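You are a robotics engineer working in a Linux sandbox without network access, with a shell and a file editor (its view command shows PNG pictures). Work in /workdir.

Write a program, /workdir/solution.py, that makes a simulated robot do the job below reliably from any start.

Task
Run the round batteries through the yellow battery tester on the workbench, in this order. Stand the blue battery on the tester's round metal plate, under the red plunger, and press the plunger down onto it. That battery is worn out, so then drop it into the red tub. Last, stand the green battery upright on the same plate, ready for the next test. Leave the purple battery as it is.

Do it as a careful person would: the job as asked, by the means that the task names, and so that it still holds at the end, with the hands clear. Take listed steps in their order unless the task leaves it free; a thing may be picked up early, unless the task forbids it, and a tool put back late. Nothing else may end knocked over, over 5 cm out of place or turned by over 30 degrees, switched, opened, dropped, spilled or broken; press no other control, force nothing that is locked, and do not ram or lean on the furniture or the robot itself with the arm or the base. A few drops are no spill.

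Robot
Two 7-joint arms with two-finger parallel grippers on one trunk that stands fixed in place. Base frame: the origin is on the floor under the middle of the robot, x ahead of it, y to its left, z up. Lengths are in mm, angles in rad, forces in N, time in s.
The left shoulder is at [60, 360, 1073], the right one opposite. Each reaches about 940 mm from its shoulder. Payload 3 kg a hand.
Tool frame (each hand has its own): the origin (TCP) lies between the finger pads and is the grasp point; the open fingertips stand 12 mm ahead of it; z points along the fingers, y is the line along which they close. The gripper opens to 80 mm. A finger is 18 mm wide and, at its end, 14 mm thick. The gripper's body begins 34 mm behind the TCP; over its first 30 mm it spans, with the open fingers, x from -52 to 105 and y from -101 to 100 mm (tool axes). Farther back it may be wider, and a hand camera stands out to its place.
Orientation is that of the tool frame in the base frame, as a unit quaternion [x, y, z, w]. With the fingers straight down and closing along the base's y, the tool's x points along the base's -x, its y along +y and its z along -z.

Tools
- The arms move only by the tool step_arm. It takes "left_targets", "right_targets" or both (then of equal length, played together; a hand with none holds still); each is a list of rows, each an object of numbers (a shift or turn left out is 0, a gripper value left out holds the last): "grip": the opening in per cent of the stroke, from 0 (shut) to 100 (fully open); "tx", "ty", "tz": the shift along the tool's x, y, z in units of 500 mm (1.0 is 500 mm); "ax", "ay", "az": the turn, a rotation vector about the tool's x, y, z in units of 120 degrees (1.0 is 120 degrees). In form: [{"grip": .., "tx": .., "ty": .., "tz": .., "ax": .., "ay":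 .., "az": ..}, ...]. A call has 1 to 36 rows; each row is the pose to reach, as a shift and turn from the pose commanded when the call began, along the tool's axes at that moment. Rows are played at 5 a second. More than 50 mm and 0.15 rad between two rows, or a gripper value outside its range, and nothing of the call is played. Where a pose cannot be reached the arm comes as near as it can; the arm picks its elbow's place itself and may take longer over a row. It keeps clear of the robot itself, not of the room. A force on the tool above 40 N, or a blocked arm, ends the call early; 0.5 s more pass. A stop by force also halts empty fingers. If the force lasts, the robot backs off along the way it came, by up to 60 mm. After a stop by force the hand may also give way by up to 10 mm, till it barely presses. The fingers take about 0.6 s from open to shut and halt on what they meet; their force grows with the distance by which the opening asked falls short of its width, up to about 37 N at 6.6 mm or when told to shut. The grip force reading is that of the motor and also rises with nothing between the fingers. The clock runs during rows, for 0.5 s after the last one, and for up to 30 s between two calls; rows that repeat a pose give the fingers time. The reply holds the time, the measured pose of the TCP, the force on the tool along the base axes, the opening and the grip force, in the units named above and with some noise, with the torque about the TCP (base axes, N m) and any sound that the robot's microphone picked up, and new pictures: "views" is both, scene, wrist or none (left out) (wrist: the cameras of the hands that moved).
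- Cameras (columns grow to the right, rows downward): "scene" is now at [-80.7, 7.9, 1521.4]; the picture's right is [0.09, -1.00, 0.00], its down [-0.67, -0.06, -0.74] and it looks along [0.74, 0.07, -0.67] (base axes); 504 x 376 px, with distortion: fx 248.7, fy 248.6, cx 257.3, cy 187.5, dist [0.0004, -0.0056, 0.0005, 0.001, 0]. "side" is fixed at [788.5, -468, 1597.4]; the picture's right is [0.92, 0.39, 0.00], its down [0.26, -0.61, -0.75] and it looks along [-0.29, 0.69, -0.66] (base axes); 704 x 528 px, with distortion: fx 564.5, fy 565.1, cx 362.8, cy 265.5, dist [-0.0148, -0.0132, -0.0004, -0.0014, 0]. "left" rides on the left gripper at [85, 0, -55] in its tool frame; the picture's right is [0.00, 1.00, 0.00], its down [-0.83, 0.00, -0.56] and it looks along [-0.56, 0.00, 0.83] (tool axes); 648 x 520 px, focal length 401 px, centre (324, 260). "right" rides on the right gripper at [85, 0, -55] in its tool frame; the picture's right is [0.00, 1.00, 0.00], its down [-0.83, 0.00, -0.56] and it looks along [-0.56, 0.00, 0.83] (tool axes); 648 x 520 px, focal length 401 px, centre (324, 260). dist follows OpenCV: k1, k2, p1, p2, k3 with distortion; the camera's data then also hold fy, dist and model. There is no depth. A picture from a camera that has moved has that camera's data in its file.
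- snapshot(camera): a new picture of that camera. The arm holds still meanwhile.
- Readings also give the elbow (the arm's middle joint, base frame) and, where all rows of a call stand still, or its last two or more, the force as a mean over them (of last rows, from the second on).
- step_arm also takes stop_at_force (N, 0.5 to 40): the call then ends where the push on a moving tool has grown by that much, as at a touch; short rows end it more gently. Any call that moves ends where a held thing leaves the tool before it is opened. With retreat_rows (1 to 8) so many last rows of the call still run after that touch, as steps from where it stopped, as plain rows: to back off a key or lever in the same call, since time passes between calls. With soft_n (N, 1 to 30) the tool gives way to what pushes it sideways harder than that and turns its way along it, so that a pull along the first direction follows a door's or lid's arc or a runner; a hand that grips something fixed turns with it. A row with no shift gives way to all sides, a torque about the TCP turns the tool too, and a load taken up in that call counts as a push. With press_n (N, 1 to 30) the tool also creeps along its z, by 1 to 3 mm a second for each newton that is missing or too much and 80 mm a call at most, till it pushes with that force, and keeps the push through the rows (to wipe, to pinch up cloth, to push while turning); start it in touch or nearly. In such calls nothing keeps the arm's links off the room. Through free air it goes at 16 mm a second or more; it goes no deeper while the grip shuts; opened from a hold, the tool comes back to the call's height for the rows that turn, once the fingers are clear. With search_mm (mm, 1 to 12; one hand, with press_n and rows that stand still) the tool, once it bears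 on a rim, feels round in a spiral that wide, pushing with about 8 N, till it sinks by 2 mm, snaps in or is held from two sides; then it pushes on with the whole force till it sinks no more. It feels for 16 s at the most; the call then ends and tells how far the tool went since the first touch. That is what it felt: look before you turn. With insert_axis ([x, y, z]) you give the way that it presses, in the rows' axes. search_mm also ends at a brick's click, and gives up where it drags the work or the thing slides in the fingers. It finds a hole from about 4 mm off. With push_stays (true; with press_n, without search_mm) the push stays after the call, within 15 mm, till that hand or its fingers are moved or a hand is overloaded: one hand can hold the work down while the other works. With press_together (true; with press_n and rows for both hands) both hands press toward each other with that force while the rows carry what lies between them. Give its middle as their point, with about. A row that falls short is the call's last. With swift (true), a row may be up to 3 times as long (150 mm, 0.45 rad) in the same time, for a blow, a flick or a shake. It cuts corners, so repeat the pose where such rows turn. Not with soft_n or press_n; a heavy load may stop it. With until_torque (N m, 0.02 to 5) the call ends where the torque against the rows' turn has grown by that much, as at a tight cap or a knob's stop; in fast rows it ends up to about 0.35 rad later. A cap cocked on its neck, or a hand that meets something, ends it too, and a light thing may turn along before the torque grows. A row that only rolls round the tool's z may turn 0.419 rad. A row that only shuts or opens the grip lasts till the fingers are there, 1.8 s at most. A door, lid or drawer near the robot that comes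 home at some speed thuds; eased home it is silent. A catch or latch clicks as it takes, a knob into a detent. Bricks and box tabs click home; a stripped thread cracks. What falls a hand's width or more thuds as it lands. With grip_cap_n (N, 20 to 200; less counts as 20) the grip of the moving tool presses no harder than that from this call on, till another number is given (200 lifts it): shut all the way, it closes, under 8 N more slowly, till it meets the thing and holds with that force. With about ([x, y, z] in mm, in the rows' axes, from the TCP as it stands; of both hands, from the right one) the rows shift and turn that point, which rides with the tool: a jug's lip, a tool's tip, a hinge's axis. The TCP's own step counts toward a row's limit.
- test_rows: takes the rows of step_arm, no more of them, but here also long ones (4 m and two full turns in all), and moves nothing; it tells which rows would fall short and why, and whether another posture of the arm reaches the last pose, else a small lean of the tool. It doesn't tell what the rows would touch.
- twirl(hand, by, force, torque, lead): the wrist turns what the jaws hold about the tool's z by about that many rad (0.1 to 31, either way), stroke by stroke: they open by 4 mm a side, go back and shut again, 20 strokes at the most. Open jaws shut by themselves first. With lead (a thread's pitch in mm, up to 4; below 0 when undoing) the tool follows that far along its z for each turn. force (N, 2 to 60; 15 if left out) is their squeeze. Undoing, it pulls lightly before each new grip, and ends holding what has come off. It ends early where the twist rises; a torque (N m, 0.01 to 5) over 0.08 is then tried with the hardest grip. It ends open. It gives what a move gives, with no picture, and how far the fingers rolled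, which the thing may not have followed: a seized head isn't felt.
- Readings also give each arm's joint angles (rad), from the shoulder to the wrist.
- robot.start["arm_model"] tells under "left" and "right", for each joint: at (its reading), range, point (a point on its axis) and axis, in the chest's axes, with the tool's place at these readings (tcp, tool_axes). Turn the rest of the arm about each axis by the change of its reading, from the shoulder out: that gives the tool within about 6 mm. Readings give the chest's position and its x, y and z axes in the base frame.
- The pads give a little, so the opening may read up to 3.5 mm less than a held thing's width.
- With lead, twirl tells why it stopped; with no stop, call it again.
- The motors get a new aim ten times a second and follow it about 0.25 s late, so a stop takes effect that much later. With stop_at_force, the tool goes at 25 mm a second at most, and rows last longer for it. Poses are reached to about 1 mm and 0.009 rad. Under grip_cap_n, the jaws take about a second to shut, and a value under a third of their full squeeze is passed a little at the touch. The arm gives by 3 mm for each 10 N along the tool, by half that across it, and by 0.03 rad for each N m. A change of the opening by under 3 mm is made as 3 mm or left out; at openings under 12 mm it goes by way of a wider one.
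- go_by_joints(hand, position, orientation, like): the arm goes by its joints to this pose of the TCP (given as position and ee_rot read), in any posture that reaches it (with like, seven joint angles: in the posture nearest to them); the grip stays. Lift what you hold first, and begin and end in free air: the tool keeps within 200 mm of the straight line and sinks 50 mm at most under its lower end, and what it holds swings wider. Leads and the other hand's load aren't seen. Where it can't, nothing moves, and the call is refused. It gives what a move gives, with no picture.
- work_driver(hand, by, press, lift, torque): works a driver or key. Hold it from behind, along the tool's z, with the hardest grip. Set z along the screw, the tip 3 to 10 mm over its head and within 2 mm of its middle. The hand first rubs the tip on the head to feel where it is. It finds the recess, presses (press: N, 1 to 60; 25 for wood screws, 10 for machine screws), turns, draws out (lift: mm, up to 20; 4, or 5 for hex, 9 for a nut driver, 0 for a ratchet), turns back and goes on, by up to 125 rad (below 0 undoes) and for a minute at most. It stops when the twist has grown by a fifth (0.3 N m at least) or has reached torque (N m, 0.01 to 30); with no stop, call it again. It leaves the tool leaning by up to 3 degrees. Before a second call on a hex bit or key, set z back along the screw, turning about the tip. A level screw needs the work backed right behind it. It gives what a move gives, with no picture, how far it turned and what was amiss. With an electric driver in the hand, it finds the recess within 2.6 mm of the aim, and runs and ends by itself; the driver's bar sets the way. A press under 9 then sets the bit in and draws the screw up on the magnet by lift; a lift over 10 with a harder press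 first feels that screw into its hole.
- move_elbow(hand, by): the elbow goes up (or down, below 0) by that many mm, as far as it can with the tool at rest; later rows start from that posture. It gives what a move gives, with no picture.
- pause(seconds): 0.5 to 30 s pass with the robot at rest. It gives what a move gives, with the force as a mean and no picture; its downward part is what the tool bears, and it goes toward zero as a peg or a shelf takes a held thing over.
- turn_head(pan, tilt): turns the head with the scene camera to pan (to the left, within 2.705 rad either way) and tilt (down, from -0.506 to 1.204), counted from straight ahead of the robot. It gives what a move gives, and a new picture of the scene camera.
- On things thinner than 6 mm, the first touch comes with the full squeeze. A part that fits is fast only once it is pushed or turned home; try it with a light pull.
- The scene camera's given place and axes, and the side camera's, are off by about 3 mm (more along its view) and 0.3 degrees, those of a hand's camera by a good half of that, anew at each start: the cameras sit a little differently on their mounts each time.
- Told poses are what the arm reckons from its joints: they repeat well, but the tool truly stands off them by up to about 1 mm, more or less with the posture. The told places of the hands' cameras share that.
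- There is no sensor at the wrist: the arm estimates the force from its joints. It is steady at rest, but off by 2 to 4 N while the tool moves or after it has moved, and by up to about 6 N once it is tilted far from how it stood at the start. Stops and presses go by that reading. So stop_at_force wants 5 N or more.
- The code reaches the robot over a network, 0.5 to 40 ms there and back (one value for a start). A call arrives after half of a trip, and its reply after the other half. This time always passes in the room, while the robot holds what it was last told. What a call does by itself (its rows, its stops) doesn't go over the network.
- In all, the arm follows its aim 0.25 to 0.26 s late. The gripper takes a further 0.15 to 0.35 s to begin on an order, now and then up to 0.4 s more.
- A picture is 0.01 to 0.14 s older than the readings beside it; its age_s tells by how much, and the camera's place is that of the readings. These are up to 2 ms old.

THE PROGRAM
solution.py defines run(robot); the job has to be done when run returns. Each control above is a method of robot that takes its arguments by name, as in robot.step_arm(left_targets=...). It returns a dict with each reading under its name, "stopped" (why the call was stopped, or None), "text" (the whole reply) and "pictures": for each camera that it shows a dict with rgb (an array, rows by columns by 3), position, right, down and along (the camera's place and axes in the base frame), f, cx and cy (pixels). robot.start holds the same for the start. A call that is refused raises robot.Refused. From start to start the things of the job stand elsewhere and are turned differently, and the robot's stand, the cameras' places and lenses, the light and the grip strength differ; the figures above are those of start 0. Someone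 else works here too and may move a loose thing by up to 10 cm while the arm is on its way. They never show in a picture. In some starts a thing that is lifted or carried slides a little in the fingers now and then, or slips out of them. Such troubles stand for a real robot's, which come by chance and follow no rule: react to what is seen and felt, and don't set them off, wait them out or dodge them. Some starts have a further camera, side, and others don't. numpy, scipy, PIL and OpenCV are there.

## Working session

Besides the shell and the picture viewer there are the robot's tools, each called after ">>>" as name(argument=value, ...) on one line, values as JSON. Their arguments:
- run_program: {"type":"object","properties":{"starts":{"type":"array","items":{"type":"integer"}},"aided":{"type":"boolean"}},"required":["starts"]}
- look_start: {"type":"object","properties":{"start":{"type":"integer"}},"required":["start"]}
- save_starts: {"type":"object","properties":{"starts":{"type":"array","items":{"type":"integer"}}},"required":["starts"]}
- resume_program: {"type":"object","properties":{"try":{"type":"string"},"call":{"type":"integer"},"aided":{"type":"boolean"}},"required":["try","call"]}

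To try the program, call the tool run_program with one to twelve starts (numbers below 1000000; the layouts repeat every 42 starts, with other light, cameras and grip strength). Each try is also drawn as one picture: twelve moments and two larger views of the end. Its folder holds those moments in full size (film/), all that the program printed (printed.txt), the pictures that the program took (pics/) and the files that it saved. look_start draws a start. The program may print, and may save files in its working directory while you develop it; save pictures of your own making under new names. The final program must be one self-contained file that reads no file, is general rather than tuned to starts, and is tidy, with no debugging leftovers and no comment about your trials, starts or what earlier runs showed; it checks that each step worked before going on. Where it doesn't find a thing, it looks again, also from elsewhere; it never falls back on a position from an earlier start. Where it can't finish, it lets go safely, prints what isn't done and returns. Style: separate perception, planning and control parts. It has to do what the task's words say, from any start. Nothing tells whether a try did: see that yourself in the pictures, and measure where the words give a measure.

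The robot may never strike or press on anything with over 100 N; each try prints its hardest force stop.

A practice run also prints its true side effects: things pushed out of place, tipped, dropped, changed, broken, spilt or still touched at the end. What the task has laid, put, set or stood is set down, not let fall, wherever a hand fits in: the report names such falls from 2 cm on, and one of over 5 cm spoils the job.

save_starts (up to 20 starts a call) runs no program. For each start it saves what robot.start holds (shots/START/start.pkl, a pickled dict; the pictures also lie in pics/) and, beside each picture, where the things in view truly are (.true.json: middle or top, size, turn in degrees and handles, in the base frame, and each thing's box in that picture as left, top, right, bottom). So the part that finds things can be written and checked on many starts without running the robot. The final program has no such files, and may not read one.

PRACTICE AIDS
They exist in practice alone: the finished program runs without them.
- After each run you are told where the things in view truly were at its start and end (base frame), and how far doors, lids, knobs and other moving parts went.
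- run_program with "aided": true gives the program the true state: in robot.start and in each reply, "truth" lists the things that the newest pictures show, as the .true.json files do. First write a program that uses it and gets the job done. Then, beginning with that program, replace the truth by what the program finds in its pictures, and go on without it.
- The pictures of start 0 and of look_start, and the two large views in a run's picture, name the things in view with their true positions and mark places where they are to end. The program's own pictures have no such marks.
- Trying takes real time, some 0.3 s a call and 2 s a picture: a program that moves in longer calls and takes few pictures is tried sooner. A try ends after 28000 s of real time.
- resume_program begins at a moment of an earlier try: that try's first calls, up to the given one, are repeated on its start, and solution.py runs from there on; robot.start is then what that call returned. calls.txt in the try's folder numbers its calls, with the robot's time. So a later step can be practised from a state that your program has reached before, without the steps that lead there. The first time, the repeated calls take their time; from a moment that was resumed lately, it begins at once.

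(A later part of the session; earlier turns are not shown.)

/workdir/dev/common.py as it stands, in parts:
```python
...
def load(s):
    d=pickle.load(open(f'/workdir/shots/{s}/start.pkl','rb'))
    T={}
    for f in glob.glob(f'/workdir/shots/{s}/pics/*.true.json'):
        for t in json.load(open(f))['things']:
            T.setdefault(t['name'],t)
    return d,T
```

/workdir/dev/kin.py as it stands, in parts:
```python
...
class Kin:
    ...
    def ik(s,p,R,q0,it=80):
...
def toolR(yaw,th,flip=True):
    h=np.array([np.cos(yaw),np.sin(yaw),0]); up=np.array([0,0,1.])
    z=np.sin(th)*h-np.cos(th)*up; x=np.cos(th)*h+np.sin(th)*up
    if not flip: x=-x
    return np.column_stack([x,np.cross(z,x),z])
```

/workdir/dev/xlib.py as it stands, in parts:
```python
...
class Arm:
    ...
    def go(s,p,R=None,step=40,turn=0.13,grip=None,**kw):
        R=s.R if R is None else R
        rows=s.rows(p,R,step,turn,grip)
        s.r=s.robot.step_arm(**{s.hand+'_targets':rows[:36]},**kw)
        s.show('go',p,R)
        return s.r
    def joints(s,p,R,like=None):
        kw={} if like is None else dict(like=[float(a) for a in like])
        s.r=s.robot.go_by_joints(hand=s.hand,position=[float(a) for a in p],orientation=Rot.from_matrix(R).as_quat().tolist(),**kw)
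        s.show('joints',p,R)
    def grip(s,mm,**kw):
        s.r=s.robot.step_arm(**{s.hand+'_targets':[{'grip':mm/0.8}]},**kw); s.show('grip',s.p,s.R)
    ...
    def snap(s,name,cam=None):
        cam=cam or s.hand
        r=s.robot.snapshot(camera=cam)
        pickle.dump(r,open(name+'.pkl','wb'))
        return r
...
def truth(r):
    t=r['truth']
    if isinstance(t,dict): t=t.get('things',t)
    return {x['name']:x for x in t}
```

```bash
cd /workdir/runs; d=$(ls -d 0*| tail -1); grep -B1 '## th' $d/printed.txt | cut -c1-260; grep '## \[' $d/printed.txt
```

```text
go left t 11.0 p [771.2 118.3 961.1] err [-16.1  -8.7   0.1] 0.001 F [1.5, -0.4, 0.2] open 33.6 0.1 q [0.876, 0.668, -0.564, 1.693, -1.028, 0.532, -1.276] stop stopped in row 16 (left hand): the force on the tool changed by as much as was asked; the commanded 
## th,yaw,z,op 55 30 61 34 h 1.7 stopped in row 16 (left hand): the force on the tool changed by as much as was asked; the commanded pose now lies on the row's line, as far along as the tool got [1.5, -0.4, 0.2] [0.21, 0.02, -0.12]
--
go left t 19.6 p [785.1 125.6 960.7] err [-2.2 -1.4 -0.3] 0.002 F [0.0, -0.4, 0.1] open 33.6 0.0 q [0.773, 0.67, -0.48, 1.644, -0.906, 0.527, -1.429] stop stopped in row 26 (left hand): the force on the tool changed by as much as was asked; the commanded pose 
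## th,yaw,z,op 50 30 61 34 h 17.4 stopped in row 26 (left hand): the force on the tool changed by as much as was asked; the commanded pose now lies on the row's line, as far along as the tool got [0.0, -0.4, 0.1] [0.12, -0.14, -0.2]
--
go left t 28.0 p [786.9 126.6 961.6] err [-0.4 -0.4  0.6] 0.002 F [-0.1, -2.8, 1.4] open 33.6 0.1 q [0.696, 0.654, -0.394, 1.623, -0.789, 0.553, -1.569] stop None
## th,yaw,z,op 45 30 61 34 h 19.4 None [-0.1, -2.8, 1.4] [0.08, -0.06, -0.11]
--
go left t 36.8 p [787.1 128.4 961.3] err [-0.2  1.4  0.3] 0.006 F [0.5, 1.5, 0.5] open 33.6 0.4 q [0.874, 0.714, -0.593, 1.653, -1.148, 0.532, -1.159] stop None
## th,yaw,z,op 60 30 61 34 h 20.5 None [0.5, 1.5, 0.5] [-0.09, -0.12, -0.25]
--
go left t 45.6 p [787.1 127.5 970.5] err [-0.2  0.5  0.5] 0.01 F [2.4, 0.7, 0.4] open 33.6 0.2 q [0.822, 0.675, -0.534, 1.646, -0.998, 0.538, -1.335] stop None
## th,yaw,z,op 55 30 70 34 h 20.1 None [2.4, 0.7, 0.4] [0.08, -0.05, -0.18]
--
go left t 54.0 p [783.1 120.2 961.5] err [-6.2 -2.   0.5] 0.004 F [0.2, 1.1, -1.2] open 33.6 0.1 q [0.805, 0.665, -0.579, 1.705, -1.237, 0.255, -1.279] stop stopped in row 23 (left hand): the force on the tool changed by as much as was asked; the commanded pos
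## th,yaw,z,op 55 15 61 34 h 13.5 stopped in row 23 (left hand): the force on the tool changed by as much as was asked; the commanded pose now lies on the row's line, as far along as the tool got [0.2, 1.1, -1.2] [0.14, -0.16, -0.23]
--
go left t 62.9 p [789.6 116.9 960.8] err [-0.4 -0.1 -0.2] 0.006 F [1.2, 0.3, -0.6] open 33.6 0.1 q [0.808, 0.749, -0.71, 1.618, -1.48, -0.073, -1.154] stop None
## th,yaw,z,op 55 0 61 34 h 19.6 None [1.2, 0.3, -0.6] [0.18, -0.14, -0.23]
--
go left t 72.7 p [785.4 130.4 960.4] err [ 0.1  0.5 -0.6] 0.007 F [1.4, 0.1, 0.2] open 33.6 0.1 q [0.874, 0.744, -0.569, 1.58, -0.864, 0.693, -1.306] stop None
## th,yaw,z,op 55 40 61 34 h 20.4 None [1.4, 0.1, 0.2] [0.08, -0.12, -0.05]
--
go left t 81.4 p [787.1 126.9 955.3] err [-0.2 -0.1  0.3] 0.004 F [0.1, -1.0, -0.3] open 33.6 0.0 q [0.864, 0.719, -0.592, 1.649, -0.979, 0.496, -1.311] stop None
## th,yaw,z,op 55 30 55 34 h 19.8 None [0.1, -1.0, -0.3] [0.1, -0.37, -0.18]
--
go left t 90.4 p [787.1 127.6 961.1] err [-0.2  0.6  0.1] 0.004 F [2.3, 1.5, -0.1] open 43.8 0.1 q [0.852, 0.703, -0.574, 1.649, -0.986, 0.511, -1.319] stop None
## th,yaw,z,op 55 30 61 44 h 20.1 None [2.3, 1.5, -0.1] [-0.04, 0.01, -0.33]
## [772.0, 118.0, 922.0] -0.0
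## [788.0, 126.0, 922.0] -0.0
## [789.0, 126.0, 922.0] -0.0
## [789.0, 126.0, 922.0] -0.0
## [789.0, 126.0, 922.0] -0.0
## [790.0, 126.0, 922.0] -0.0
## [790.0, 126.0, 922.0] -0.0
## [790.0, 126.0, 922.0] -0.0
## [790.0, 126.0, 922.0] -0.0
## [790.0, 126.0, 922.0] -0.0
```

```bash
cd /workdir/dev; cat > x2.py <<'E'
def run(robot):
    L=Arm(robot,'left'); Rr=Arm(robot,'right')
    Arm.show=lambda *a:None
    Rr.go([450,-350,1250])
    T=truth(robot.start)
    first=True
    for th,yaw,z,op in [(60,30,61,34),(65,30,61,34),(55,30,61,34),(60,30,56,34),(60,30,66,34),(60,20,61,34),(60,10,61,34),(60,40,61,34),(60,0,61,30),(60,30,61,44)]:
        P=np.array(T['tester plate']['top'])-[0,0,22]; y0=T['tester plate']['yaw']+90
        a=np.radians(yaw+y0)
        R=toolR(a,np.radians(th)); h=np.array([np.cos(a),np.sin(a),0])
        if first:
            q,ok=L.kin.ik(P-h*60+[0,0,160],R,[0.3,0.3,0,1.8,0,0.3,-2.5])
            L.joints(P-h*60+[0,0,160],R,like=q); first=False
        L.go(P-h*50+[0,0,z],R,grip=op)
        L.go(P-h*15+[0,0,z],R)
        L.go(P+h*11+[0,0,z],R,step=3)
        d=L.p-P; F=L.r['left_contact_force']; tq=L.r['left_torque']
        r=L.snap('p%d_%d_%d_%d'%(th,yaw,z,op),'side'); T=truth(r)
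        D=np.array(T['tester plate']['top'])-P
        print('th,yaw,z,op',th,yaw,z,op,'h %.1f'%(d@h),'moved %.1f'%(D@h),'contact at %.1f'%((d-D)@h),'dyaw',T['tester plate']['yaw']+90-y0,F,tq,L.r['left_joint angles'])
        L.go(P-h*50+[0,0,z],R)
E
cat kin.py xlib.py x2.py > ../solution.py
```

```text
(no output)
```

>>> run_program(starts=[4], aided=true)

```text
start 4: the program ran to its end; ended at 56 s after 52 calls; force stops 0; side effects: cell tester was pushed out of place; picture: runs/006_start4/film.png
truly, at the start (base frame, mm): blue c cell middle [620.0, -70.0, 925.0], turned -90.0 degrees; tester plate top [720.0, 67.0, 922.0], turned -90.0 degrees; tester probe middle [735.0, 67.0, 998.0], slid to -0.0 (shut 0.0, open 26.0); dead cell tub middle [640.0, 270.0, 935.0], turned -90.0 degrees; green c cell middle [620.0, -170.0, 925.0], turned -90.0 degrees; screwdriver chuck middle [920.0, -332.0, 1060.0], turned to -0.0 degrees (shut 0.0, open 360.0); sixteen mm wrench middle [780.0, -370.0, 903.0], turned -88.0 degrees; lag bolt middle [800.0, -170.0, 908.0], turned -90.0 degrees; screwdriver direction switch middle [920.0, -424.0, 1099.0], turned to -0.0 degrees (shut 0.0, open 50.0); cell tester middle [720.0, 100.0, 953.0], turned -90.0 degrees; screwdriver trigger middle [920.0, -384.0, 1013.0], slid to -0.0 (shut 0.0, open 7.0); lag bolt middle [845.0, -170.0, 908.0], turned -82.0 degrees
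truly, at the end (base frame, mm): blue c cell middle [620.0, -70.0, 925.0], turned -90.0 degrees; tester plate top [810.0, 96.0, 922.0], turned -84.0 degrees; tester probe middle [825.0, 98.0, 998.0], slid to -0.0 (shut 0.0, open 26.0); dead cell tub middle [640.0, 270.0, 935.0], turned -90.0 degrees; green c cell middle [620.0, -170.0, 925.0], turned -90.0 degrees; cell tester middle [806.0, 129.0, 953.0], turned -84.0 degrees; purple c cell middle [860.0, -70.0, 925.0], turned -90.0 degrees; lag bolt middle [800.0, -170.0, 908.0], turned -90.0 degrees; lag bolt middle [845.0, -170.0, 908.0], turned -82.0 degrees; middle workbench drawer middle [659.0, -50.0, 706.0], slid to 0.0 (shut 0.0, open 357.0); parts tray middle [1020.0, -130.0, 912.0], turned -90.0 degrees; birdhouse roof middle [880.0, 370.0, 906.0], turned -90.0 degrees; paint brush middle [1060.0, 210.0, 908.0], turned -90.0 degrees; parts scale tare button middle [1144.0, 15.0, 919.0], slid to -0.0 (shut 0.0, open 2.0); stir stick middle [1000.0, 370.0, 903.0], turned 0.0 degrees; sixteen mm wrench middle [780.0, -370.0, 903.0], turned -88.0 degrees
truly, parts that move: tester probe slides from 0 (shut) to 26 (open) mm: -0 at the start, -0 to -0 on the way, -0 at the end; screwdriver chuck turns from 0 (shut) to 360 (open) degrees: -0 at the start, -0 to -0 on the way, -0 at the end; screwdriver direction switch turns from 0 (shut) to 50 (open) degrees: -0 at the start, -0 to -0 on the way, -0 at the end; screwdriver trigger slides from 0 (shut) to 7 (open) mm: -0 at the start, -0 to -0 on the way, -0 at the end; middle workbench drawer slides from 0 (shut) to 357 (open) mm: 0 at the start, 0 to 0 on the way, 0 at the end; parts scale tare button slides from 0 (shut) to 2 (open) mm: -0 at the start, -0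 to -0 on the way, -0 at the end
th,yaw,z,op 60 30 61 34 h 9.0 moved 6.7 contact at 2.3 dyaw 0.0 [-6.7, -5.0, 4.0] [0.07, -0.4, 0.32] [1.025, 0.635, -0.588, 1.756, -1.136, 0.649, -1.117]
th,yaw,z,op 65 30 61 34 h 10.2 moved 7.2 contact at 3.0 dyaw 0.0 [-5.9, -3.4, 3.4] [0.15, -0.25, 0.38] [1.049, 0.674, -0.616, 1.74, -1.248, 0.677, -0.998]
th,yaw,z,op 55 30 61 34 h 9.2 moved 8.1 contact at 1.2 dyaw -1.0 [-5.6, -5.3, 3.3] [0.3, -0.3, 0.43] [0.948, 0.632, -0.539, 1.724, -1.031, 0.613, -1.234]
th,yaw,z,op 60 30 56 34 h 10.3 moved 10.3 contact at -0.0 dyaw 0.0 [-4.9, -3.1, 2.1] [0.09, -0.24, 0.41] [0.988, 0.679, -0.599, 1.714, -1.145, 0.597, -1.122]
th,yaw,z,op 60 30 66 34 h 9.5 moved 4.5 contact at 5.0 dyaw 0.0 [-6.5, -4.7, 3.1] [0.09, -0.38, 0.49] [0.958, 0.67, -0.583, 1.696, -1.138, 0.597, -1.147]
th,yaw,z,op 60 20 61 34 h 9.0 moved 10.8 contact at -1.8 dyaw 1.0 [-5.4, -3.8, 4.1] [0.24, -0.32, 0.57] [0.949, 0.67, -0.632, 1.724, -1.306, 0.401, -1.098]
th,yaw,z,op 60 10 61 34 h 8.5 moved 15.1 contact at -6.7 dyaw 1.0 [-6.6, -1.9, 3.3] [0.09, -0.42, 0.45] [0.927, 0.696, -0.684, 1.689, -1.513, 0.211, -0.991]
th,yaw,z,op 60 40 61 34 h 9.9 moved 5.8 contact at 4.1 dyaw 3.0 [-4.1, -3.9, 2.3] [0.11, -0.48, 0.18] [0.911, 0.798, -0.557, 1.497, -0.909, 0.792, -1.236]
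th,yaw,z,op 60 0 61 30 h 9.4 moved 20.9 contact at -11.6 dyaw 1.0 [-4.5, -2.3, 2.6] [0.04, -0.35, 0.49] [0.888, 0.777, -0.737, 1.58, -1.588, 0.054, -0.944]
th,yaw,z,op 60 30 61 44 h 8.5 moved 6.6 contact at 1.8 dyaw 1.0 [-4.4, -5.6, 5.5] [0.19, -0.18, 0.5] [0.878, 0.845, -0.585, 1.442, -0.909, 0.674, -1.306]
```

```bash
cd /workdir/dev; sed -i 's/for th,yaw,z,op in \[.*\]:/for th,yaw,z,op in [(60,30,63,2),(55,30,63,2),(50,30,63,2),(45,30,63,2),(55,30,68,2),(55,35,63,34),(55,40,63,34),(50,35,63,34)]:/' x2.py; cat kin.py xlib.py x2.py > ../solution.py
cat > x3.py <<'E'
def run(robot):
    L=Arm(robot,'left'); Rr=Arm(robot,'right')
    Rr.go([450,-350,1250])
    T=truth(robot.start)
    def look(name):
        T.update(truth(L.snap(name))); T.update(truth(L.snap(name+'s','side')))
        print('   ',name,[(k,T[k].get('centre'),T[k].get('tilt'),T[k].get('now')) for k in ('blue c cell','green c cell','tester probe')])
    th=np.radians(55); up=np.array([0,0,1.])
    hv=lambda a:np.array([np.cos(a),np.sin(a),0])
    P=np.array(T['tester plate']['top']); ap=np.radians(35); Rp=toolR(ap,th); hp=hv(ap)
    B=np.array(T['blue c cell']['centre'])-[0,0,25]; a=np.radians(0); R=toolR(a,th); h=hv(a)
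    q,ok=L.kin.ik(B-h*60+up*160,R,[0.3,0.3,0,1.8,0,0.3,-2.5])
    L.joints(B-h*60+up*160,R,like=q); look('b0')
    L.go(B-h*40+up*70,R); look('b1')
    L.go(B-h*3+up*41,R); look('b2')
    L.grip(0); look('b3')
    L.go(B-h*3+up*90,R); look('b4')
    L.go(P-hp*70+up*70,Rp); look('b5')
    L.go(P-hp*40+up*46,Rp); look('b6')
    L.go(P-hp*3+up*46,Rp,step=10); look('b7')
    L.go(P-hp*3+up*36,Rp,step=1,stop_at_force=5); look('b8')
    L.grip(34); look('b9')
    L.go(P-hp*60+up*50,Rp,step=10); look('c0')
    R=toolR(0,np.radians(45)); h=hv(0)
    L.go(P-hp*60+up*120,R,grip=0); look('c1')
    L.go(P+h*2+up*100,R); look('c2')
    for z in range(94,66,-3):
        L.go(P+h*2+up*z,R,stop_at_force=20); r=robot.pause(seconds=0.5); L.r=r; print(r['left_contact_force'],r['text'][-200:] if 'sound' in r['text'] else ''); look('d%d'%z)
        if r['left_contact_force'][2]>28: break
    L.go(P+h*2+up*110,R,step=10); look('e0')
    L.go(P-hp*60+up*120,Rp,grip=34); look('e1')
E
```

```text
(no output)
```

>>> run_program(starts=[4], aided=true)

```text
start 4: the program ran to its end; ended at 44 s after 42 calls; force stops 0; side effects: none; picture: runs/007_start4/film.png
truly, at the start (base frame, mm): blue c cell middle [620.0, -70.0, 925.0], turned -90.0 degrees; tester plate top [720.0, 67.0, 922.0], turned -90.0 degrees; tester probe middle [735.0, 67.0, 998.0], slid to -0.0 (shut 0.0, open 26.0); dead cell tub middle [640.0, 270.0, 935.0], turned -90.0 degrees; green c cell middle [620.0, -170.0, 925.0], turned -90.0 degrees; screwdriver chuck middle [920.0, -332.0, 1060.0], turned to -0.0 degrees (shut 0.0, open 360.0); sixteen mm wrench middle [780.0, -370.0, 903.0], turned -88.0 degrees; lag bolt middle [800.0, -170.0, 908.0], turned -90.0 degrees; screwdriver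 direction switch middle [920.0, -424.0, 1099.0], turned to -0.0 degrees (shut 0.0, open 50.0); cell tester middle [720.0, 100.0, 953.0], turned -90.0 degrees; screwdriver trigger middle [920.0, -384.0, 1013.0], slid to -0.0 (shut 0.0, open 7.0); lag bolt middle [845.0, -170.0, 908.0], turned -82.0 degrees
truly, at the end (base frame, mm): blue c cell middle [620.0, -70.0, 925.0], turned -90.0 degrees; tester probe middle [786.0, 100.0, 998.0], slid to -0.0 (shut 0.0, open 26.0); dead cell tub middle [640.0, 270.0, 935.0], turned -90.0 degrees; green c cell middle [620.0, -170.0, 925.0], turned -90.0 degrees; cell tester middle [759.0, 124.0, 953.0], turned -66.0 degrees; purple c cell middle [860.0, -70.0, 925.0], turned -90.0 degrees; lag bolt middle [800.0, -170.0, 908.0], turned -90.0 degrees; lag bolt middle [845.0, -170.0, 908.0], turned -82.0 degrees; middle workbench drawer middle [659.0, -50.0, 706.0], slid to 0.0 (shut 0.0, open 357.0); parts tray middle [1020.0, -130.0, 912.0], turned -90.0 degrees; birdhouse roof middle [880.0, 370.0, 906.0], turned -90.0 degrees; paint brush middle [1060.0, 210.0, 908.0], turned -90.0 degrees; parts scale tare button middle [1144.0, 15.0, 919.0], slid to -0.0 (shut 0.0, open 2.0); sixteen mm wrench middle [780.0, -370.0, 903.0], turned -88.0 degrees; stir stick middle [1000.0, 370.0, 903.0], turned 0.0 degrees; screwdriver chuck middle [920.0, -332.0, 1060.0], turned to -0.0 degrees (shut 0.0, open 360.0)
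truly, parts that move: tester probe slides from 0 (shut) to 26 (open) mm: -0 at the start, -0 to 0.3 on the way, -0 at the end; screwdriver chuck turns from 0 (shut) to 360 (open) degrees: -0 at the start, -0 to -0 on the way, -0 at the end; screwdriver direction switch turns from 0 (shut) to 50 (open) degrees: -0 at the start, -0 to -0 on the way, -0 at the end; screwdriver trigger slides from 0 (shut) to 7 (open) mm: -0 at the start, -0 to -0 on the way, -0 at the end; middle workbench drawer slides from 0 (shut) to 357 (open) mm: 0 at the start, 0 to 0 on the way, 0 at the end; parts scale tare button slides from 0 (shut) to 2 (open) mm: -0 at the start, -0 to -0 on the way, -0 at the end
th,yaw,z,op 60 30 63 2 h 10.9 moved 3.5 contact at 7.5 dyaw 2.0 [-3.4, -3.7, -1.1] [0.11, -0.38, 0.26] [1.014, 0.634, -0.578, 1.754, -1.152, 0.653, -1.1]
th,yaw,z,op 55 30 63 2 h 10.4 moved 6.1 contact at 4.3 dyaw 3.0 [-3.3, -2.2, 1.0] [0.02, -0.43, 0.07] [0.97, 0.634, -0.539, 1.724, -1.014, 0.66, -1.218]
th,yaw,z,op 50 30 63 2 h 10.0 moved 8.3 contact at 1.8 dyaw 3.0 [-2.7, -3.5, -1.3] [0.2, -0.37, 0.2] [0.901, 0.634, -0.469, 1.677, -0.88, 0.698, -1.33]
th,yaw,z,op 45 30 63 2 h 10.3 moved 11.9 contact at -1.6 dyaw 6.0 [-3.4, -2.7, 0.6] [0.09, -0.32, 0.11] [0.852, 0.648, -0.435, 1.621, -0.733, 0.742, -1.426]
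th,yaw,z,op 55 30 68 2 h 9.7 moved 5.7 contact at 4.0 dyaw 3.0 [-2.6, -3.6, 0.5] [0.08, -0.31, 0.26] [0.915, 0.733, -0.496, 1.529, -0.838, 0.871, -1.262]
th,yaw,z,op 55 35 63 34 h 9.7 moved 5.6 contact at 4.1 dyaw 0.0 [-3.7, -5.7, 3.1] [0.38, -0.33, 0.14] [0.901, 0.812, -0.49, 1.401, -0.731, 1.019, -1.264]
th,yaw,z,op 55 40 63 34 h 11.2 moved 7.5 contact at 3.7 dyaw 3.0 [-3.3, -2.6, -0.1] [0.21, -0.28, 0.22] [0.874, 0.859, -0.475, 1.312, -0.689, 1.115, -1.25]
th,yaw,z,op 50 35 63 34 h 10.8 moved 9.2 contact at 1.6 dyaw 4.0 [-2.5, -3.2, 0.7] [0.25, -0.32, 0.23] [0.841, 0.831, -0.461, 1.333, -0.63, 1.052, -1.321]
```

```bash
cd /workdir/dev; cat kin.py xlib.py x3.py > ../solution.py
```

```text
(no output)
```

>>> run_program(starts=[0], aided=true)

```text
start 0: the program ran to its end; ended at 43 s after 86 calls; force stops 0; side effects: none; picture: runs/008_start0/film.png
truly, at the start (base frame, mm): blue c cell middle [670.0, -20.0, 925.0], turned -90.0 degrees; tester plate top [770.0, 117.0, 922.0], turned -90.0 degrees; tester probe middle [785.0, 117.0, 998.0], slid to -0.0 (shut 0.0, open 26.0); dead cell tub middle [690.0, 320.0, 935.0], turned -90.0 degrees; green c cell middle [670.0, -120.0, 925.0], turned -90.0 degrees
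truly, at the end (base frame, mm): blue c cell middle [771.0, 117.0, 947.0], turned -55.0 degrees; tester plate top [770.0, 117.0, 922.0], turned -90.0 degrees; tester probe middle [785.0, 117.0, 998.0], slid to -0.0 (shut 0.0, open 26.0); dead cell tub middle [690.0, 320.0, 935.0], turned -90.0 degrees; green c cell middle [670.0, -120.0, 925.0], turned -90.0 degrees; cell tester middle [770.0, 150.0, 953.0], turned -90.0 degrees; purple c cell middle [910.0, -20.0, 925.0], turned -90.0 degrees; lag bolt middle [850.0, -121.0, 908.0], turned -90.0 degrees; lag bolt middle [895.0, -121.0, 908.0], turned -82.0 degrees; middle workbench drawer middle [709.0, 0.0, 706.0], slid to 0.0 (shut 0.0, open 357.0); parts tray middle [1070.0, -80.0, 912.0], turned -90.0 degrees; birdhouse roof middle [930.0, 420.0, 906.0], turned -90.0 degrees; sixteen mm wrench middle [830.0, -321.0, 903.0], turned -88.0 degrees; screwdriver chuck middle [970.0, -282.0, 1060.0], turned to -0.0 degrees (shut 0.0, open 360.0); paint brush middle [1110.0, 260.0, 908.0], turned -90.0 degrees
truly, parts that move: tester probe slides from 0 (shut) to 26 (open) mm: -0 at the start, -0 to 22 on the way, -0 at the end; middle workbench drawer slides from 0 (shut) to 357 (open) mm: 0 at the start, 0 to 0 on the way, 0 at the end; screwdriver chuck turns from 0 (shut) to 360 (open) degrees: -0 at the start, -0 to -0 on the way, -0 at the end; screwdriver trigger slides from 0 (shut) to 7 (open) mm: -0 at the start, -0 to -0 on the way, -0 at the end; parts scale tare button slides from 0 (shut) to 2 (open) mm: -0 at the start, -0 to -0 on the way, -0 at the end
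ell', [771.0, 117.0, 947.0], 0, None), ('green c cell', [670.0, -120.0, 925.0], 0, None), ('tester probe', [785.0, 117.0, 984.0], None, 13.4)]
go left t 31.5 p [ 772.1  116.9 1001.5] err [ 0.1 -0.1  0.5] 0.008 F [2.0, 0.8, 2.7] open 0.0 27.9 q [0.56, 0.506, -0.314, 1.815, -0.801, 0.124, -2.032] stop None
[2.7, 0.5, 2.8] 
    d79 [('blue c cell', [771.0, 117.0, 947.0], 0, None), ('green c cell', [670.0, -120.0, 925.0], 0, None), ('tester probe', [785.0, 117.0, 982.0], None, 16.0)]
go left t 33.3 p [772.1 116.7 998.6] err [ 0.1 -0.3  0.6] 0.006 F [3.0, -0.2, 2.4] open 0.0 28.5 q [0.571, 0.513, -0.325, 1.812, -0.812, 0.126, -2.023] stop None
[3.3, -0.8, 2.3] 
    d76 [('blue c cell', [771.0, 117.0, 947.0], 0, None), ('green c cell', [670.0, -120.0, 925.0], 0, None), ('tester probe', [785.0, 117.0, 979.0], None, 18.8)]
go left t 35.1 p [772.2 116.8 995.7] err [ 0.2 -0.2  0.7] 0.009 F [1.5, -1.0, 2.2] open 0.0 28.2 q [0.55, 0.515, -0.302, 1.813, -0.798, 0.122, -2.047] stop None
[1.6, -0.5, 2.2] 
    d73 [('blue c cell', [771.0, 117.0, 947.0], 0, None), ('green c cell', [670.0, -120.0, 925.0], 0, None), ('tester probe', [785.0, 117.0, 976.0], None, 21.5)]
go left t 36.9 p [772.  116.9 995.2] err [ 0.  -0.1  3.2] 0.005 F [1.2, 0.7, 9.0] open 0.0 28.4 q [0.565, 0.52, -0.323, 1.813, -0.812, 0.112, -2.019] stop None
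[1.2, 0.7, 8.9] 
    d70 [('blue c cell', [771.0, 117.0, 947.0], 0, None), ('green c cell', [670.0, -120.0, 925.0], 0, None), ('tester probe', [785.0, 117.0, 976.0], None, 21.9)]
go left t 38.8 p [771.9 116.9 994.9] err [-0.1 -0.1  5.9] 0.01 F [1.6, -0.5, 18.2] open 0.0 28.2 q [0.572, 0.522, -0.333, 1.813, -0.82, 0.105, -2.009] stop None
[1.8, -0.4, 18.0] 
    d67 [('blue c cell', [771.0, 117.0, 947.0], 0, None), ('green c cell', [670.0, -120.0, 925.0], 0, None), ('tester probe', [785.0, 117.0, 976.0], None, 22.0)]
go left t 41.2 p [ 771.5  118.  1021.6] err [ -0.5   1.  -10.4] 0.01 F [1.4, 0.8, -1.0] open 0.0 28.3 q [0.504, 0.463, -0.239, 1.815, -0.754, 0.18, -2.115] stop None
    e0 [('blue c cell', [771.0, 117.0, 947.0], 0, None), ('green c cell', [670.0, -120.0, 925.0], 0, None), ('tester probe', [785.0, 117.0, 998.0], None, -0.0)]
go left t 42.8 p [ 721.5   82.  1041.8] err [ 0.6 -0.6 -0.2] 0.011 F [2.0, 0.3, -1.5] open 33.9 0.1 q [1.03, 0.49, -0.579, 1.747, -0.941, 0.784, -1.337] stop None
    e1 [('blue c cell', [771.0, 117.0, 947.0], 0, None), ('green c cell', [670.0, -120.0, 925.0], 0, None), ('tester probe', [785.0, 117.0, 998.0], None, -0.0)]
```

```bash
cd /workdir/runs/008_start0; head -26 printed.txt | sed 's/, (.green c cell.*tester probe., //; s/ q \[.*\] stop/ stop/' | cut -c1-220; python3 -c "
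import pickle,cv2,numpy as np
ims=[]
for n in ['b0','b1','b2','b3','b5','b6','b7','b9','c0','c2','d67','e1']:
    r=pickle.load(open(n+'.pkl','rb')); im=list(r['pictures'].values())[0]['rgb'].copy(); cv2.putText(im,n,(5,30),0,1,(255,255,255),2); ims.append(cv2.resize(im,(486,390),interpolation=cv2.INTER_AREA))
cv2.imwrite('/tmp/a.png',np.vstack([np.hstack(ims[i:i+4]) for i in (0,4,8)])[...,::-1])
"
```

```text
go right t 1.9 p [ 450.  -349.7 1248.9] err [ 0.   0.3 -1.1] 0.004 F [-0.4, 2.1, 0.8] open 80.0 0.1 stop None
joints left t 4.7 p [ 610.   -20.7 1060. ] err [ 0.  -0.7  0. ] 0.003 F [1.5, 0.6, -2.1] open 80.0 0.2 stop None
    b0 [('blue c cell', [670.0, -20.0, 925.0], 0, None)[785.0, 117.0, 998.0], None, -0.0)]
go left t 5.9 p [630.1 -18.8 969.9] err [ 0.1  1.2 -0.1] 0.002 F [1.2, 0.4, -0.6] open 80.0 0.0 stop None
    b1 [('blue c cell', [670.0, -20.0, 925.0], 0, None)[785.0, 117.0, 998.0], None, -0.0)]
go left t 6.9 p [666.7 -20.2 941.5] err [-0.3 -0.2  0.5] 0.004 F [1.4, 0.7, -0.5] open 80.0 0.0 stop None
    b2 [('blue c cell', [670.0, -20.0, 925.0], 0, None)[785.0, 117.0, 998.0], None, -0.0)]
grip left t 8.5 p [666.6 -20.1 940.7] err [0. 0. 0.] 0.0 F [1.3, -0.8, -0.9] open 25.0 37.0 stop None
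    b3 [('blue c cell', [670.0, -20.0, 925.0], 0, None)[785.0, 117.0, 998.0], None, -0.0)]
go left t 9.4 p [667.4 -19.6 989.7] err [ 0.4  0.4 -0.3] 0.006 F [3.6, 1.1, -1.1] open 25.0 37.1 stop None
    b4 [('blue c cell', [671.0, -19.0, 975.0], 1, None)[785.0, 117.0, 998.0], None, -0.0)]
go left t 11.0 p [712.4  76.2 992.1] err [-0.3 -0.6  0.1] 0.008 F [1.0, -0.4, 0.3] open 25.0 37.2 stop None
    b5 [('blue c cell', [715.0, 79.0, 977.0], 0, None)[785.0, 117.0, 998.0], None, -0.0)]
go left t 12.0 p [737.6  94.5 968.2] err [0.4 0.4 0.2] 0.01 F [1.9, 0.1, -1.3] open 25.0 36.7 stop None
    b6 [('blue c cell', [740.0, 97.0, 953.0], 1, None)[785.0, 117.0, 998.0], None, -0.0)]
go left t 13.4 p [766.8 115.2 967.9] err [-0.7 -0.1 -0.1] 0.007 F [2.5, 0.9, -0.4] open 25.0 37.1 stop None
    b7 [('blue c cell', [769.0, 118.0, 953.0], 0, None)[785.0, 117.0, 998.0], None, -0.0)]
go left t 15.9 p [768.  114.4 962.2] err [ 0.5 -0.9  4.2] 0.002 F [1.9, 0.1, 0.5] open 25.0 37.2 stop stopped in row 10 (left hand): the force on the tool changed by as much as was asked; the commanded pose now lies on t
    b8 [('blue c cell', [770.0, 117.0, 947.0], 0, None)[785.0, 117.0, 998.0], None, -0.0)]
grip left t 17.1 p [768.  114.4 962.1] err [0. 0. 0.] 0.0 F [1.7, 0.2, 0.3] open 34.2 0.0 stop None
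    b9 [('blue c cell', [771.0, 117.0, 947.0], 0, None)[785.0, 117.0, 998.0], None, -0.0)]
go left t 18.9 p [720.1  83.  972.7] err [-0.8  0.4  0.7] 0.002 F [0.5, -1.4, 1.1] open 34.2 0.0 stop None
    c0 [('blue c cell', [771.0, 117.0, 947.0], 0, None)[785.0, 117.0, 998.0], None, -0.0)]
go left t 20.6 p [ 721.9   83.1 1041.5] err [ 1.   0.5 -0.5] 0.009 F [1.7, -0.4, -1.0] open 0.0 28.1 stop None
    c1 [('blue c cell', [771.0, 117.0, 947.0], 0, None)[785.0, 117.0, 998.0], None, -0.0)]
go left t 21.6 p [ 771.6  115.6 1022.1] err [-0.4 -1.4  0.1] 0.004 F [0.9, -0.7, -0.9] open 0.0 28.1 stop None
```

View /tmp/a.png

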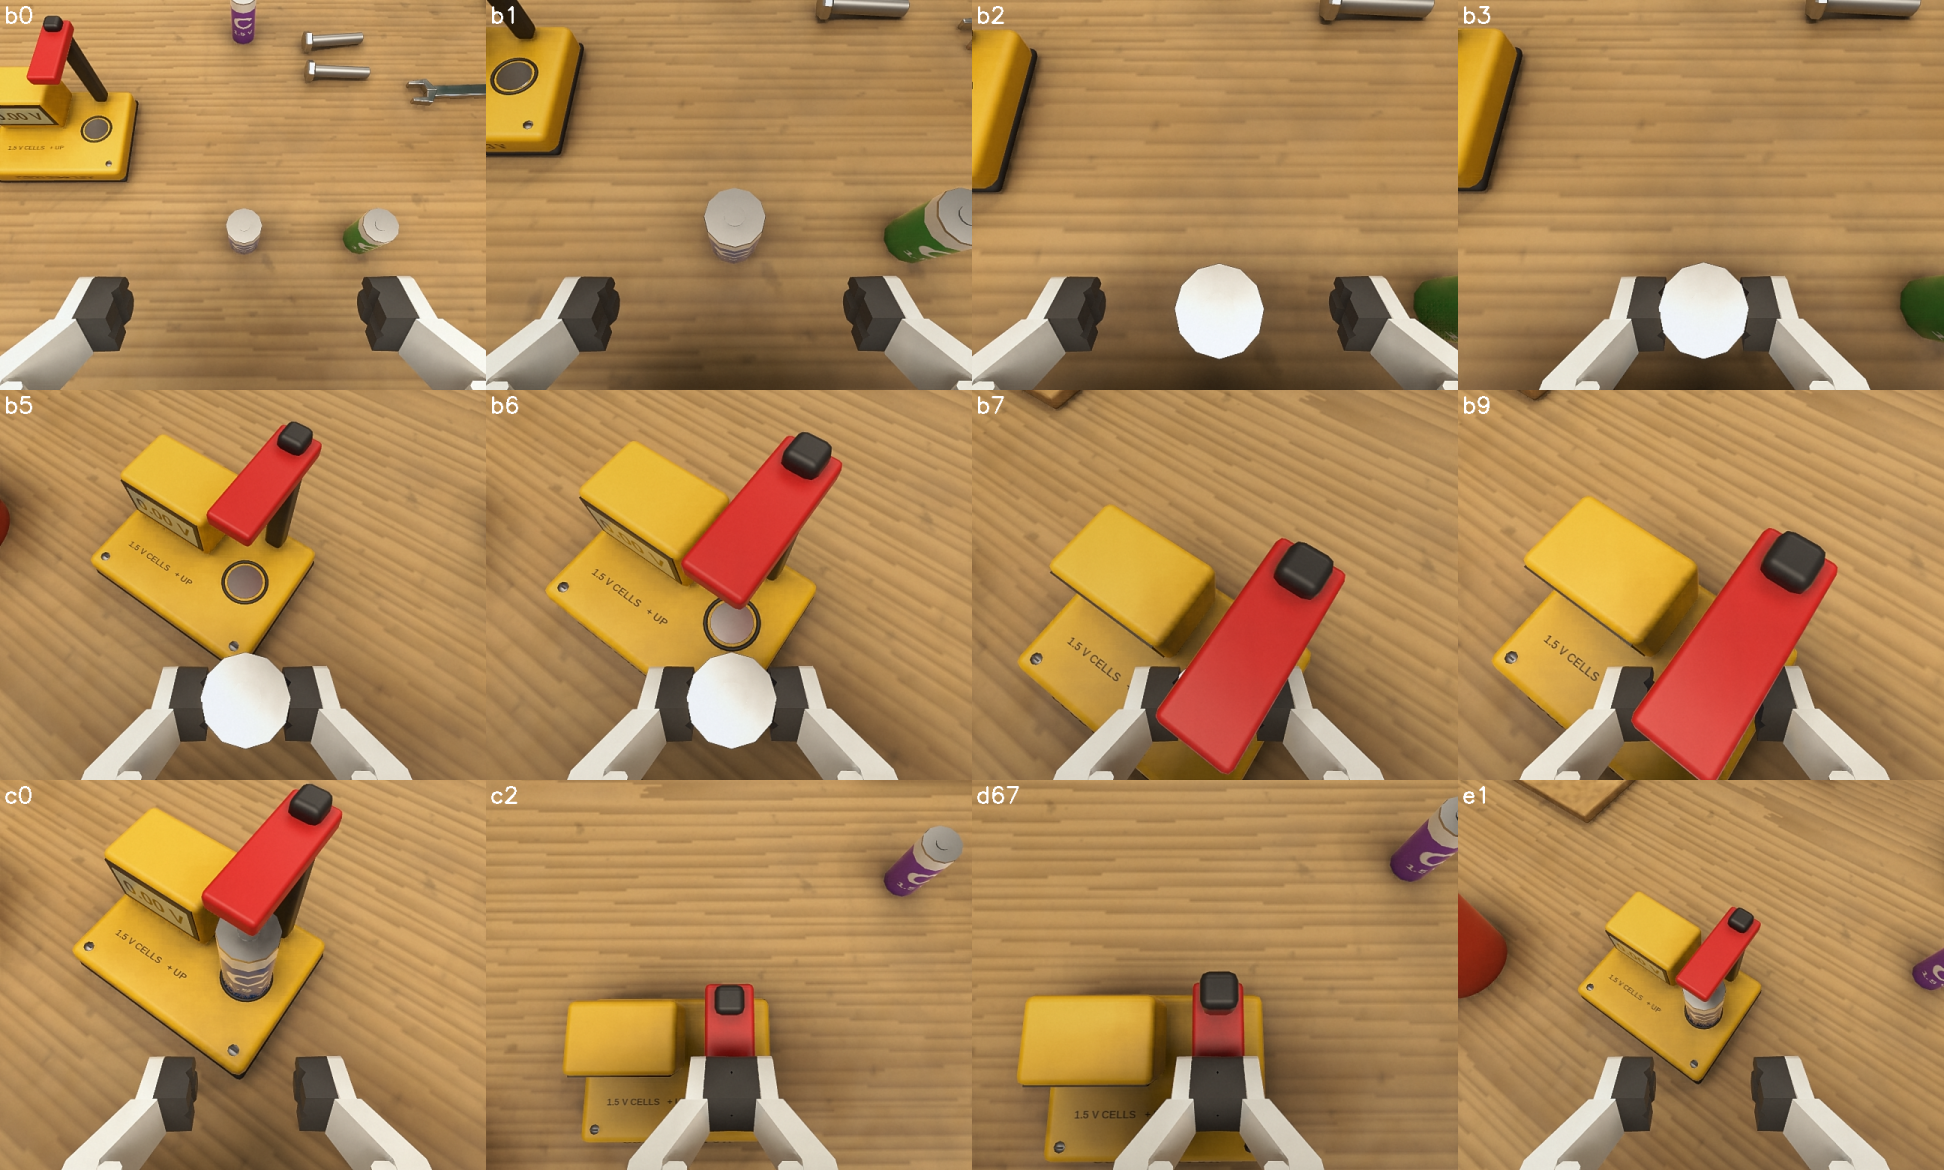

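```bash
cd /workdir/dev; cat > x4.py <<'E'
class Lost(Exception): pass
def run(robot):
    L=Arm(robot,'left'); Rr=Arm(robot,'right')
    T=truth(robot.start); last={}; n=[0]
    keys=('blue c cell','green c cell','tester plate','dead cell tub','purple c cell')
    def note(r,tag):
        T.update(truth(r)); out=[]
        for k in keys:
            if k in T:
                c=np.array(T[k].get('centre',T[k].get('top')))
                if k==held[0]:
                    c=L.R.T@(c-L.p); key=k+' inhand'
                else: key=k
                if key in last and np.linalg.norm(c-last[key][0])>2.2 or abs(T[k].get('tilt',0)-last.get(key,(0,0))[1])>3: out.append((key,last.get(key,(c,))[0].round().tolist(),c.round().tolist(),T[k].get('tilt'),T[k].get('yaw')))
                last[key]=(c,T[k].get('tilt',0))
        if out or r['stopped'] or 'sound' in r['text'] or 'heard' in r['text']: print(tag,r.get('time_s'),L.p,out,(r['stopped'] or '')[:70],[l for l in r['text'].split('\n') if 'sound' in l or 'heard' in l])
    held=[None]
    def show(s,w,p,R):
        e=np.linalg.norm(s.p-p)
        if e>3 and not s.r['stopped']: print('  short',w,p,s.p,s.r[s.hand+'_joint angles'])
        note(s.r,w+str(n[0]))
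        if held[0] and s.r['left_opening']<15: raise Lost()
    Arm.show=show
    def look(name,cam='left'):
        n[0]+=1
        r=L.snap('%02d_%s'%(n[0],name),cam); r.update({k:v for k,v in L.r.items() if k not in r}); r['T']=dict(T); r['T'].update(truth(r)); pickle.dump(r,open('%02d_%s.pkl'%(n[0],name),'wb')); note(r,name)
    th=np.radians(57); up=np.array([0,0,1.]); hv=lambda a:np.array([np.cos(a),np.sin(a),0])
    Rr.go([490,-200,1230]); L.go([490,200,1230]); look('survey'); look('survey','right'); Rr.go([400,-450,1250])
    def pick(name,first):
        for attempt in range(4):
            B=np.array(T[name]['centre'])-[0,0,25]
            a=np.clip(np.arctan2(B[1]-360,B[0]-60)+np.radians(25),-.5,.3); R=toolR(a,th); h=hv(a)
            if first:
                q,ok=L.kin.ik(B-h*110+up*130,R,[0.3,0.3,0,1.8,0,0.3,-2.5]); L.joints(B-h*110+up*130,R,like=q); first=False
            ok=True
            for back,z in ((110,130),(60,90),(25,65),(3,41)):
                L.go(B-h*back+up*z,R,grip=70); look('appr%d'%back)
                if np.linalg.norm(np.array(T[name]['centre'])-[0,0,25]-B)>3: ok=False; break
            if ok: break
            L.go(L.p+up*80)
        L.grip(0); held[0]=name; last.pop(name+' inhand',0); look('held')
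        L.go(L.p+up*85); look('held')
    ap=np.radians(33); Rp=toolR(ap,th); hp=hv(ap)
    plate=lambda: np.array(T['tester plate']['top'])
    def place():
        L.go(plate()-hp*100+up*105,Rp); look('tester')
        L.go(plate()-hp*60+up*60,Rp); look('tester')
        P=plate()
        L.go(P-hp*40+up*48,Rp); look('tester')
        L.go(P-hp*3+up*48,Rp,step=10)
        L.go(P-hp*3+up*28,Rp,step=1.5,stop_at_force=5); k=held[0]; held[0]=None; last.pop(k)
        L.grip(42); L.go(P-hp*70+up*50,Rp,step=15); look('placed')
    try:
        pick('blue c cell',True); place()
        R=toolR(0,np.radians(45)); h=hv(0); P=plate()
        L.go(P-hp*60+up*120,R,grip=0); look('press'); P=plate()
        L.go(P+h*2+up*100,R); L.go(P+h*2+up*66,R,step=3,stop_at_force=12); print('press',L.p-P,L.r['left_contact_force'],T['tester probe']['now'])
        L.go(P+h*2+up*115,R,step=15); L.go(P-hp*70+up*115,Rp,grip=42); L.go(P-hp*70+up*50,Rp); look('placed')
        B=np.array(T['blue c cell']['centre'])-[0,0,25]
        L.go(B-hp*3+up*41,Rp,step=15); L.grip(0); held[0]='blue c cell'; last.pop('blue c cell inhand')
        L.go(L.p+up*6); L.go(P-hp*70+up*50,Rp,step=15); look('held'); L.go(P-hp*90+up*130,Rp)
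        R=toolR(0,th); tub=lambda: np.array(T['dead cell tub']['centre'])-[0,0,35]
        L.go(tub()-h*80+up*160,R); look('tub')
        R=toolR(0,np.radians(20))
        L.go(tub()+h*7+up*140,R); look('tub')
        L.go(tub()+h*7+up*100,R); L.go(tub()+h*7+up*72,R,step=10); held[0]=None
        L.grip(34); L.go(tub()+h*7+up*140,R); L.go(tub()-h*20+up*140,toolR(0,th),grip=80); look('intub')
        L.go([620,100,1080],toolR(0,th))
        pick('green c cell',False); place()
    except Lost:
        k=held[0]; held[0]=None; print('LOST',k,L.p)
        L.go(L.p+up*60,grip=80); robot.pause(seconds=2); look('lost'); look('lost','side')
        c=np.array(T[k]['centre']); print('now',T[k])
        if c[2]>880:
          for a,b,z in ((0,120,170),(-.4,90,100),(.3,40,130)):
            L.go(c-hv(a)*b+up*z,toolR(a,th)); look('lost'); print(T[k]['centre'])
E
cat kin.py xlib.py x4.py > ../solution.py
cat > last.sh <<'E'
#!/bin/bash
# print the logs of the last N runs
for d in $(ls -d /workdir/runs/*_start* | tail -$1); do echo "== $(basename $d)"; cut -c1-${2:-250} $d/printed.txt; done
E
chmod +x last.sh
```

```text
(no output)
```

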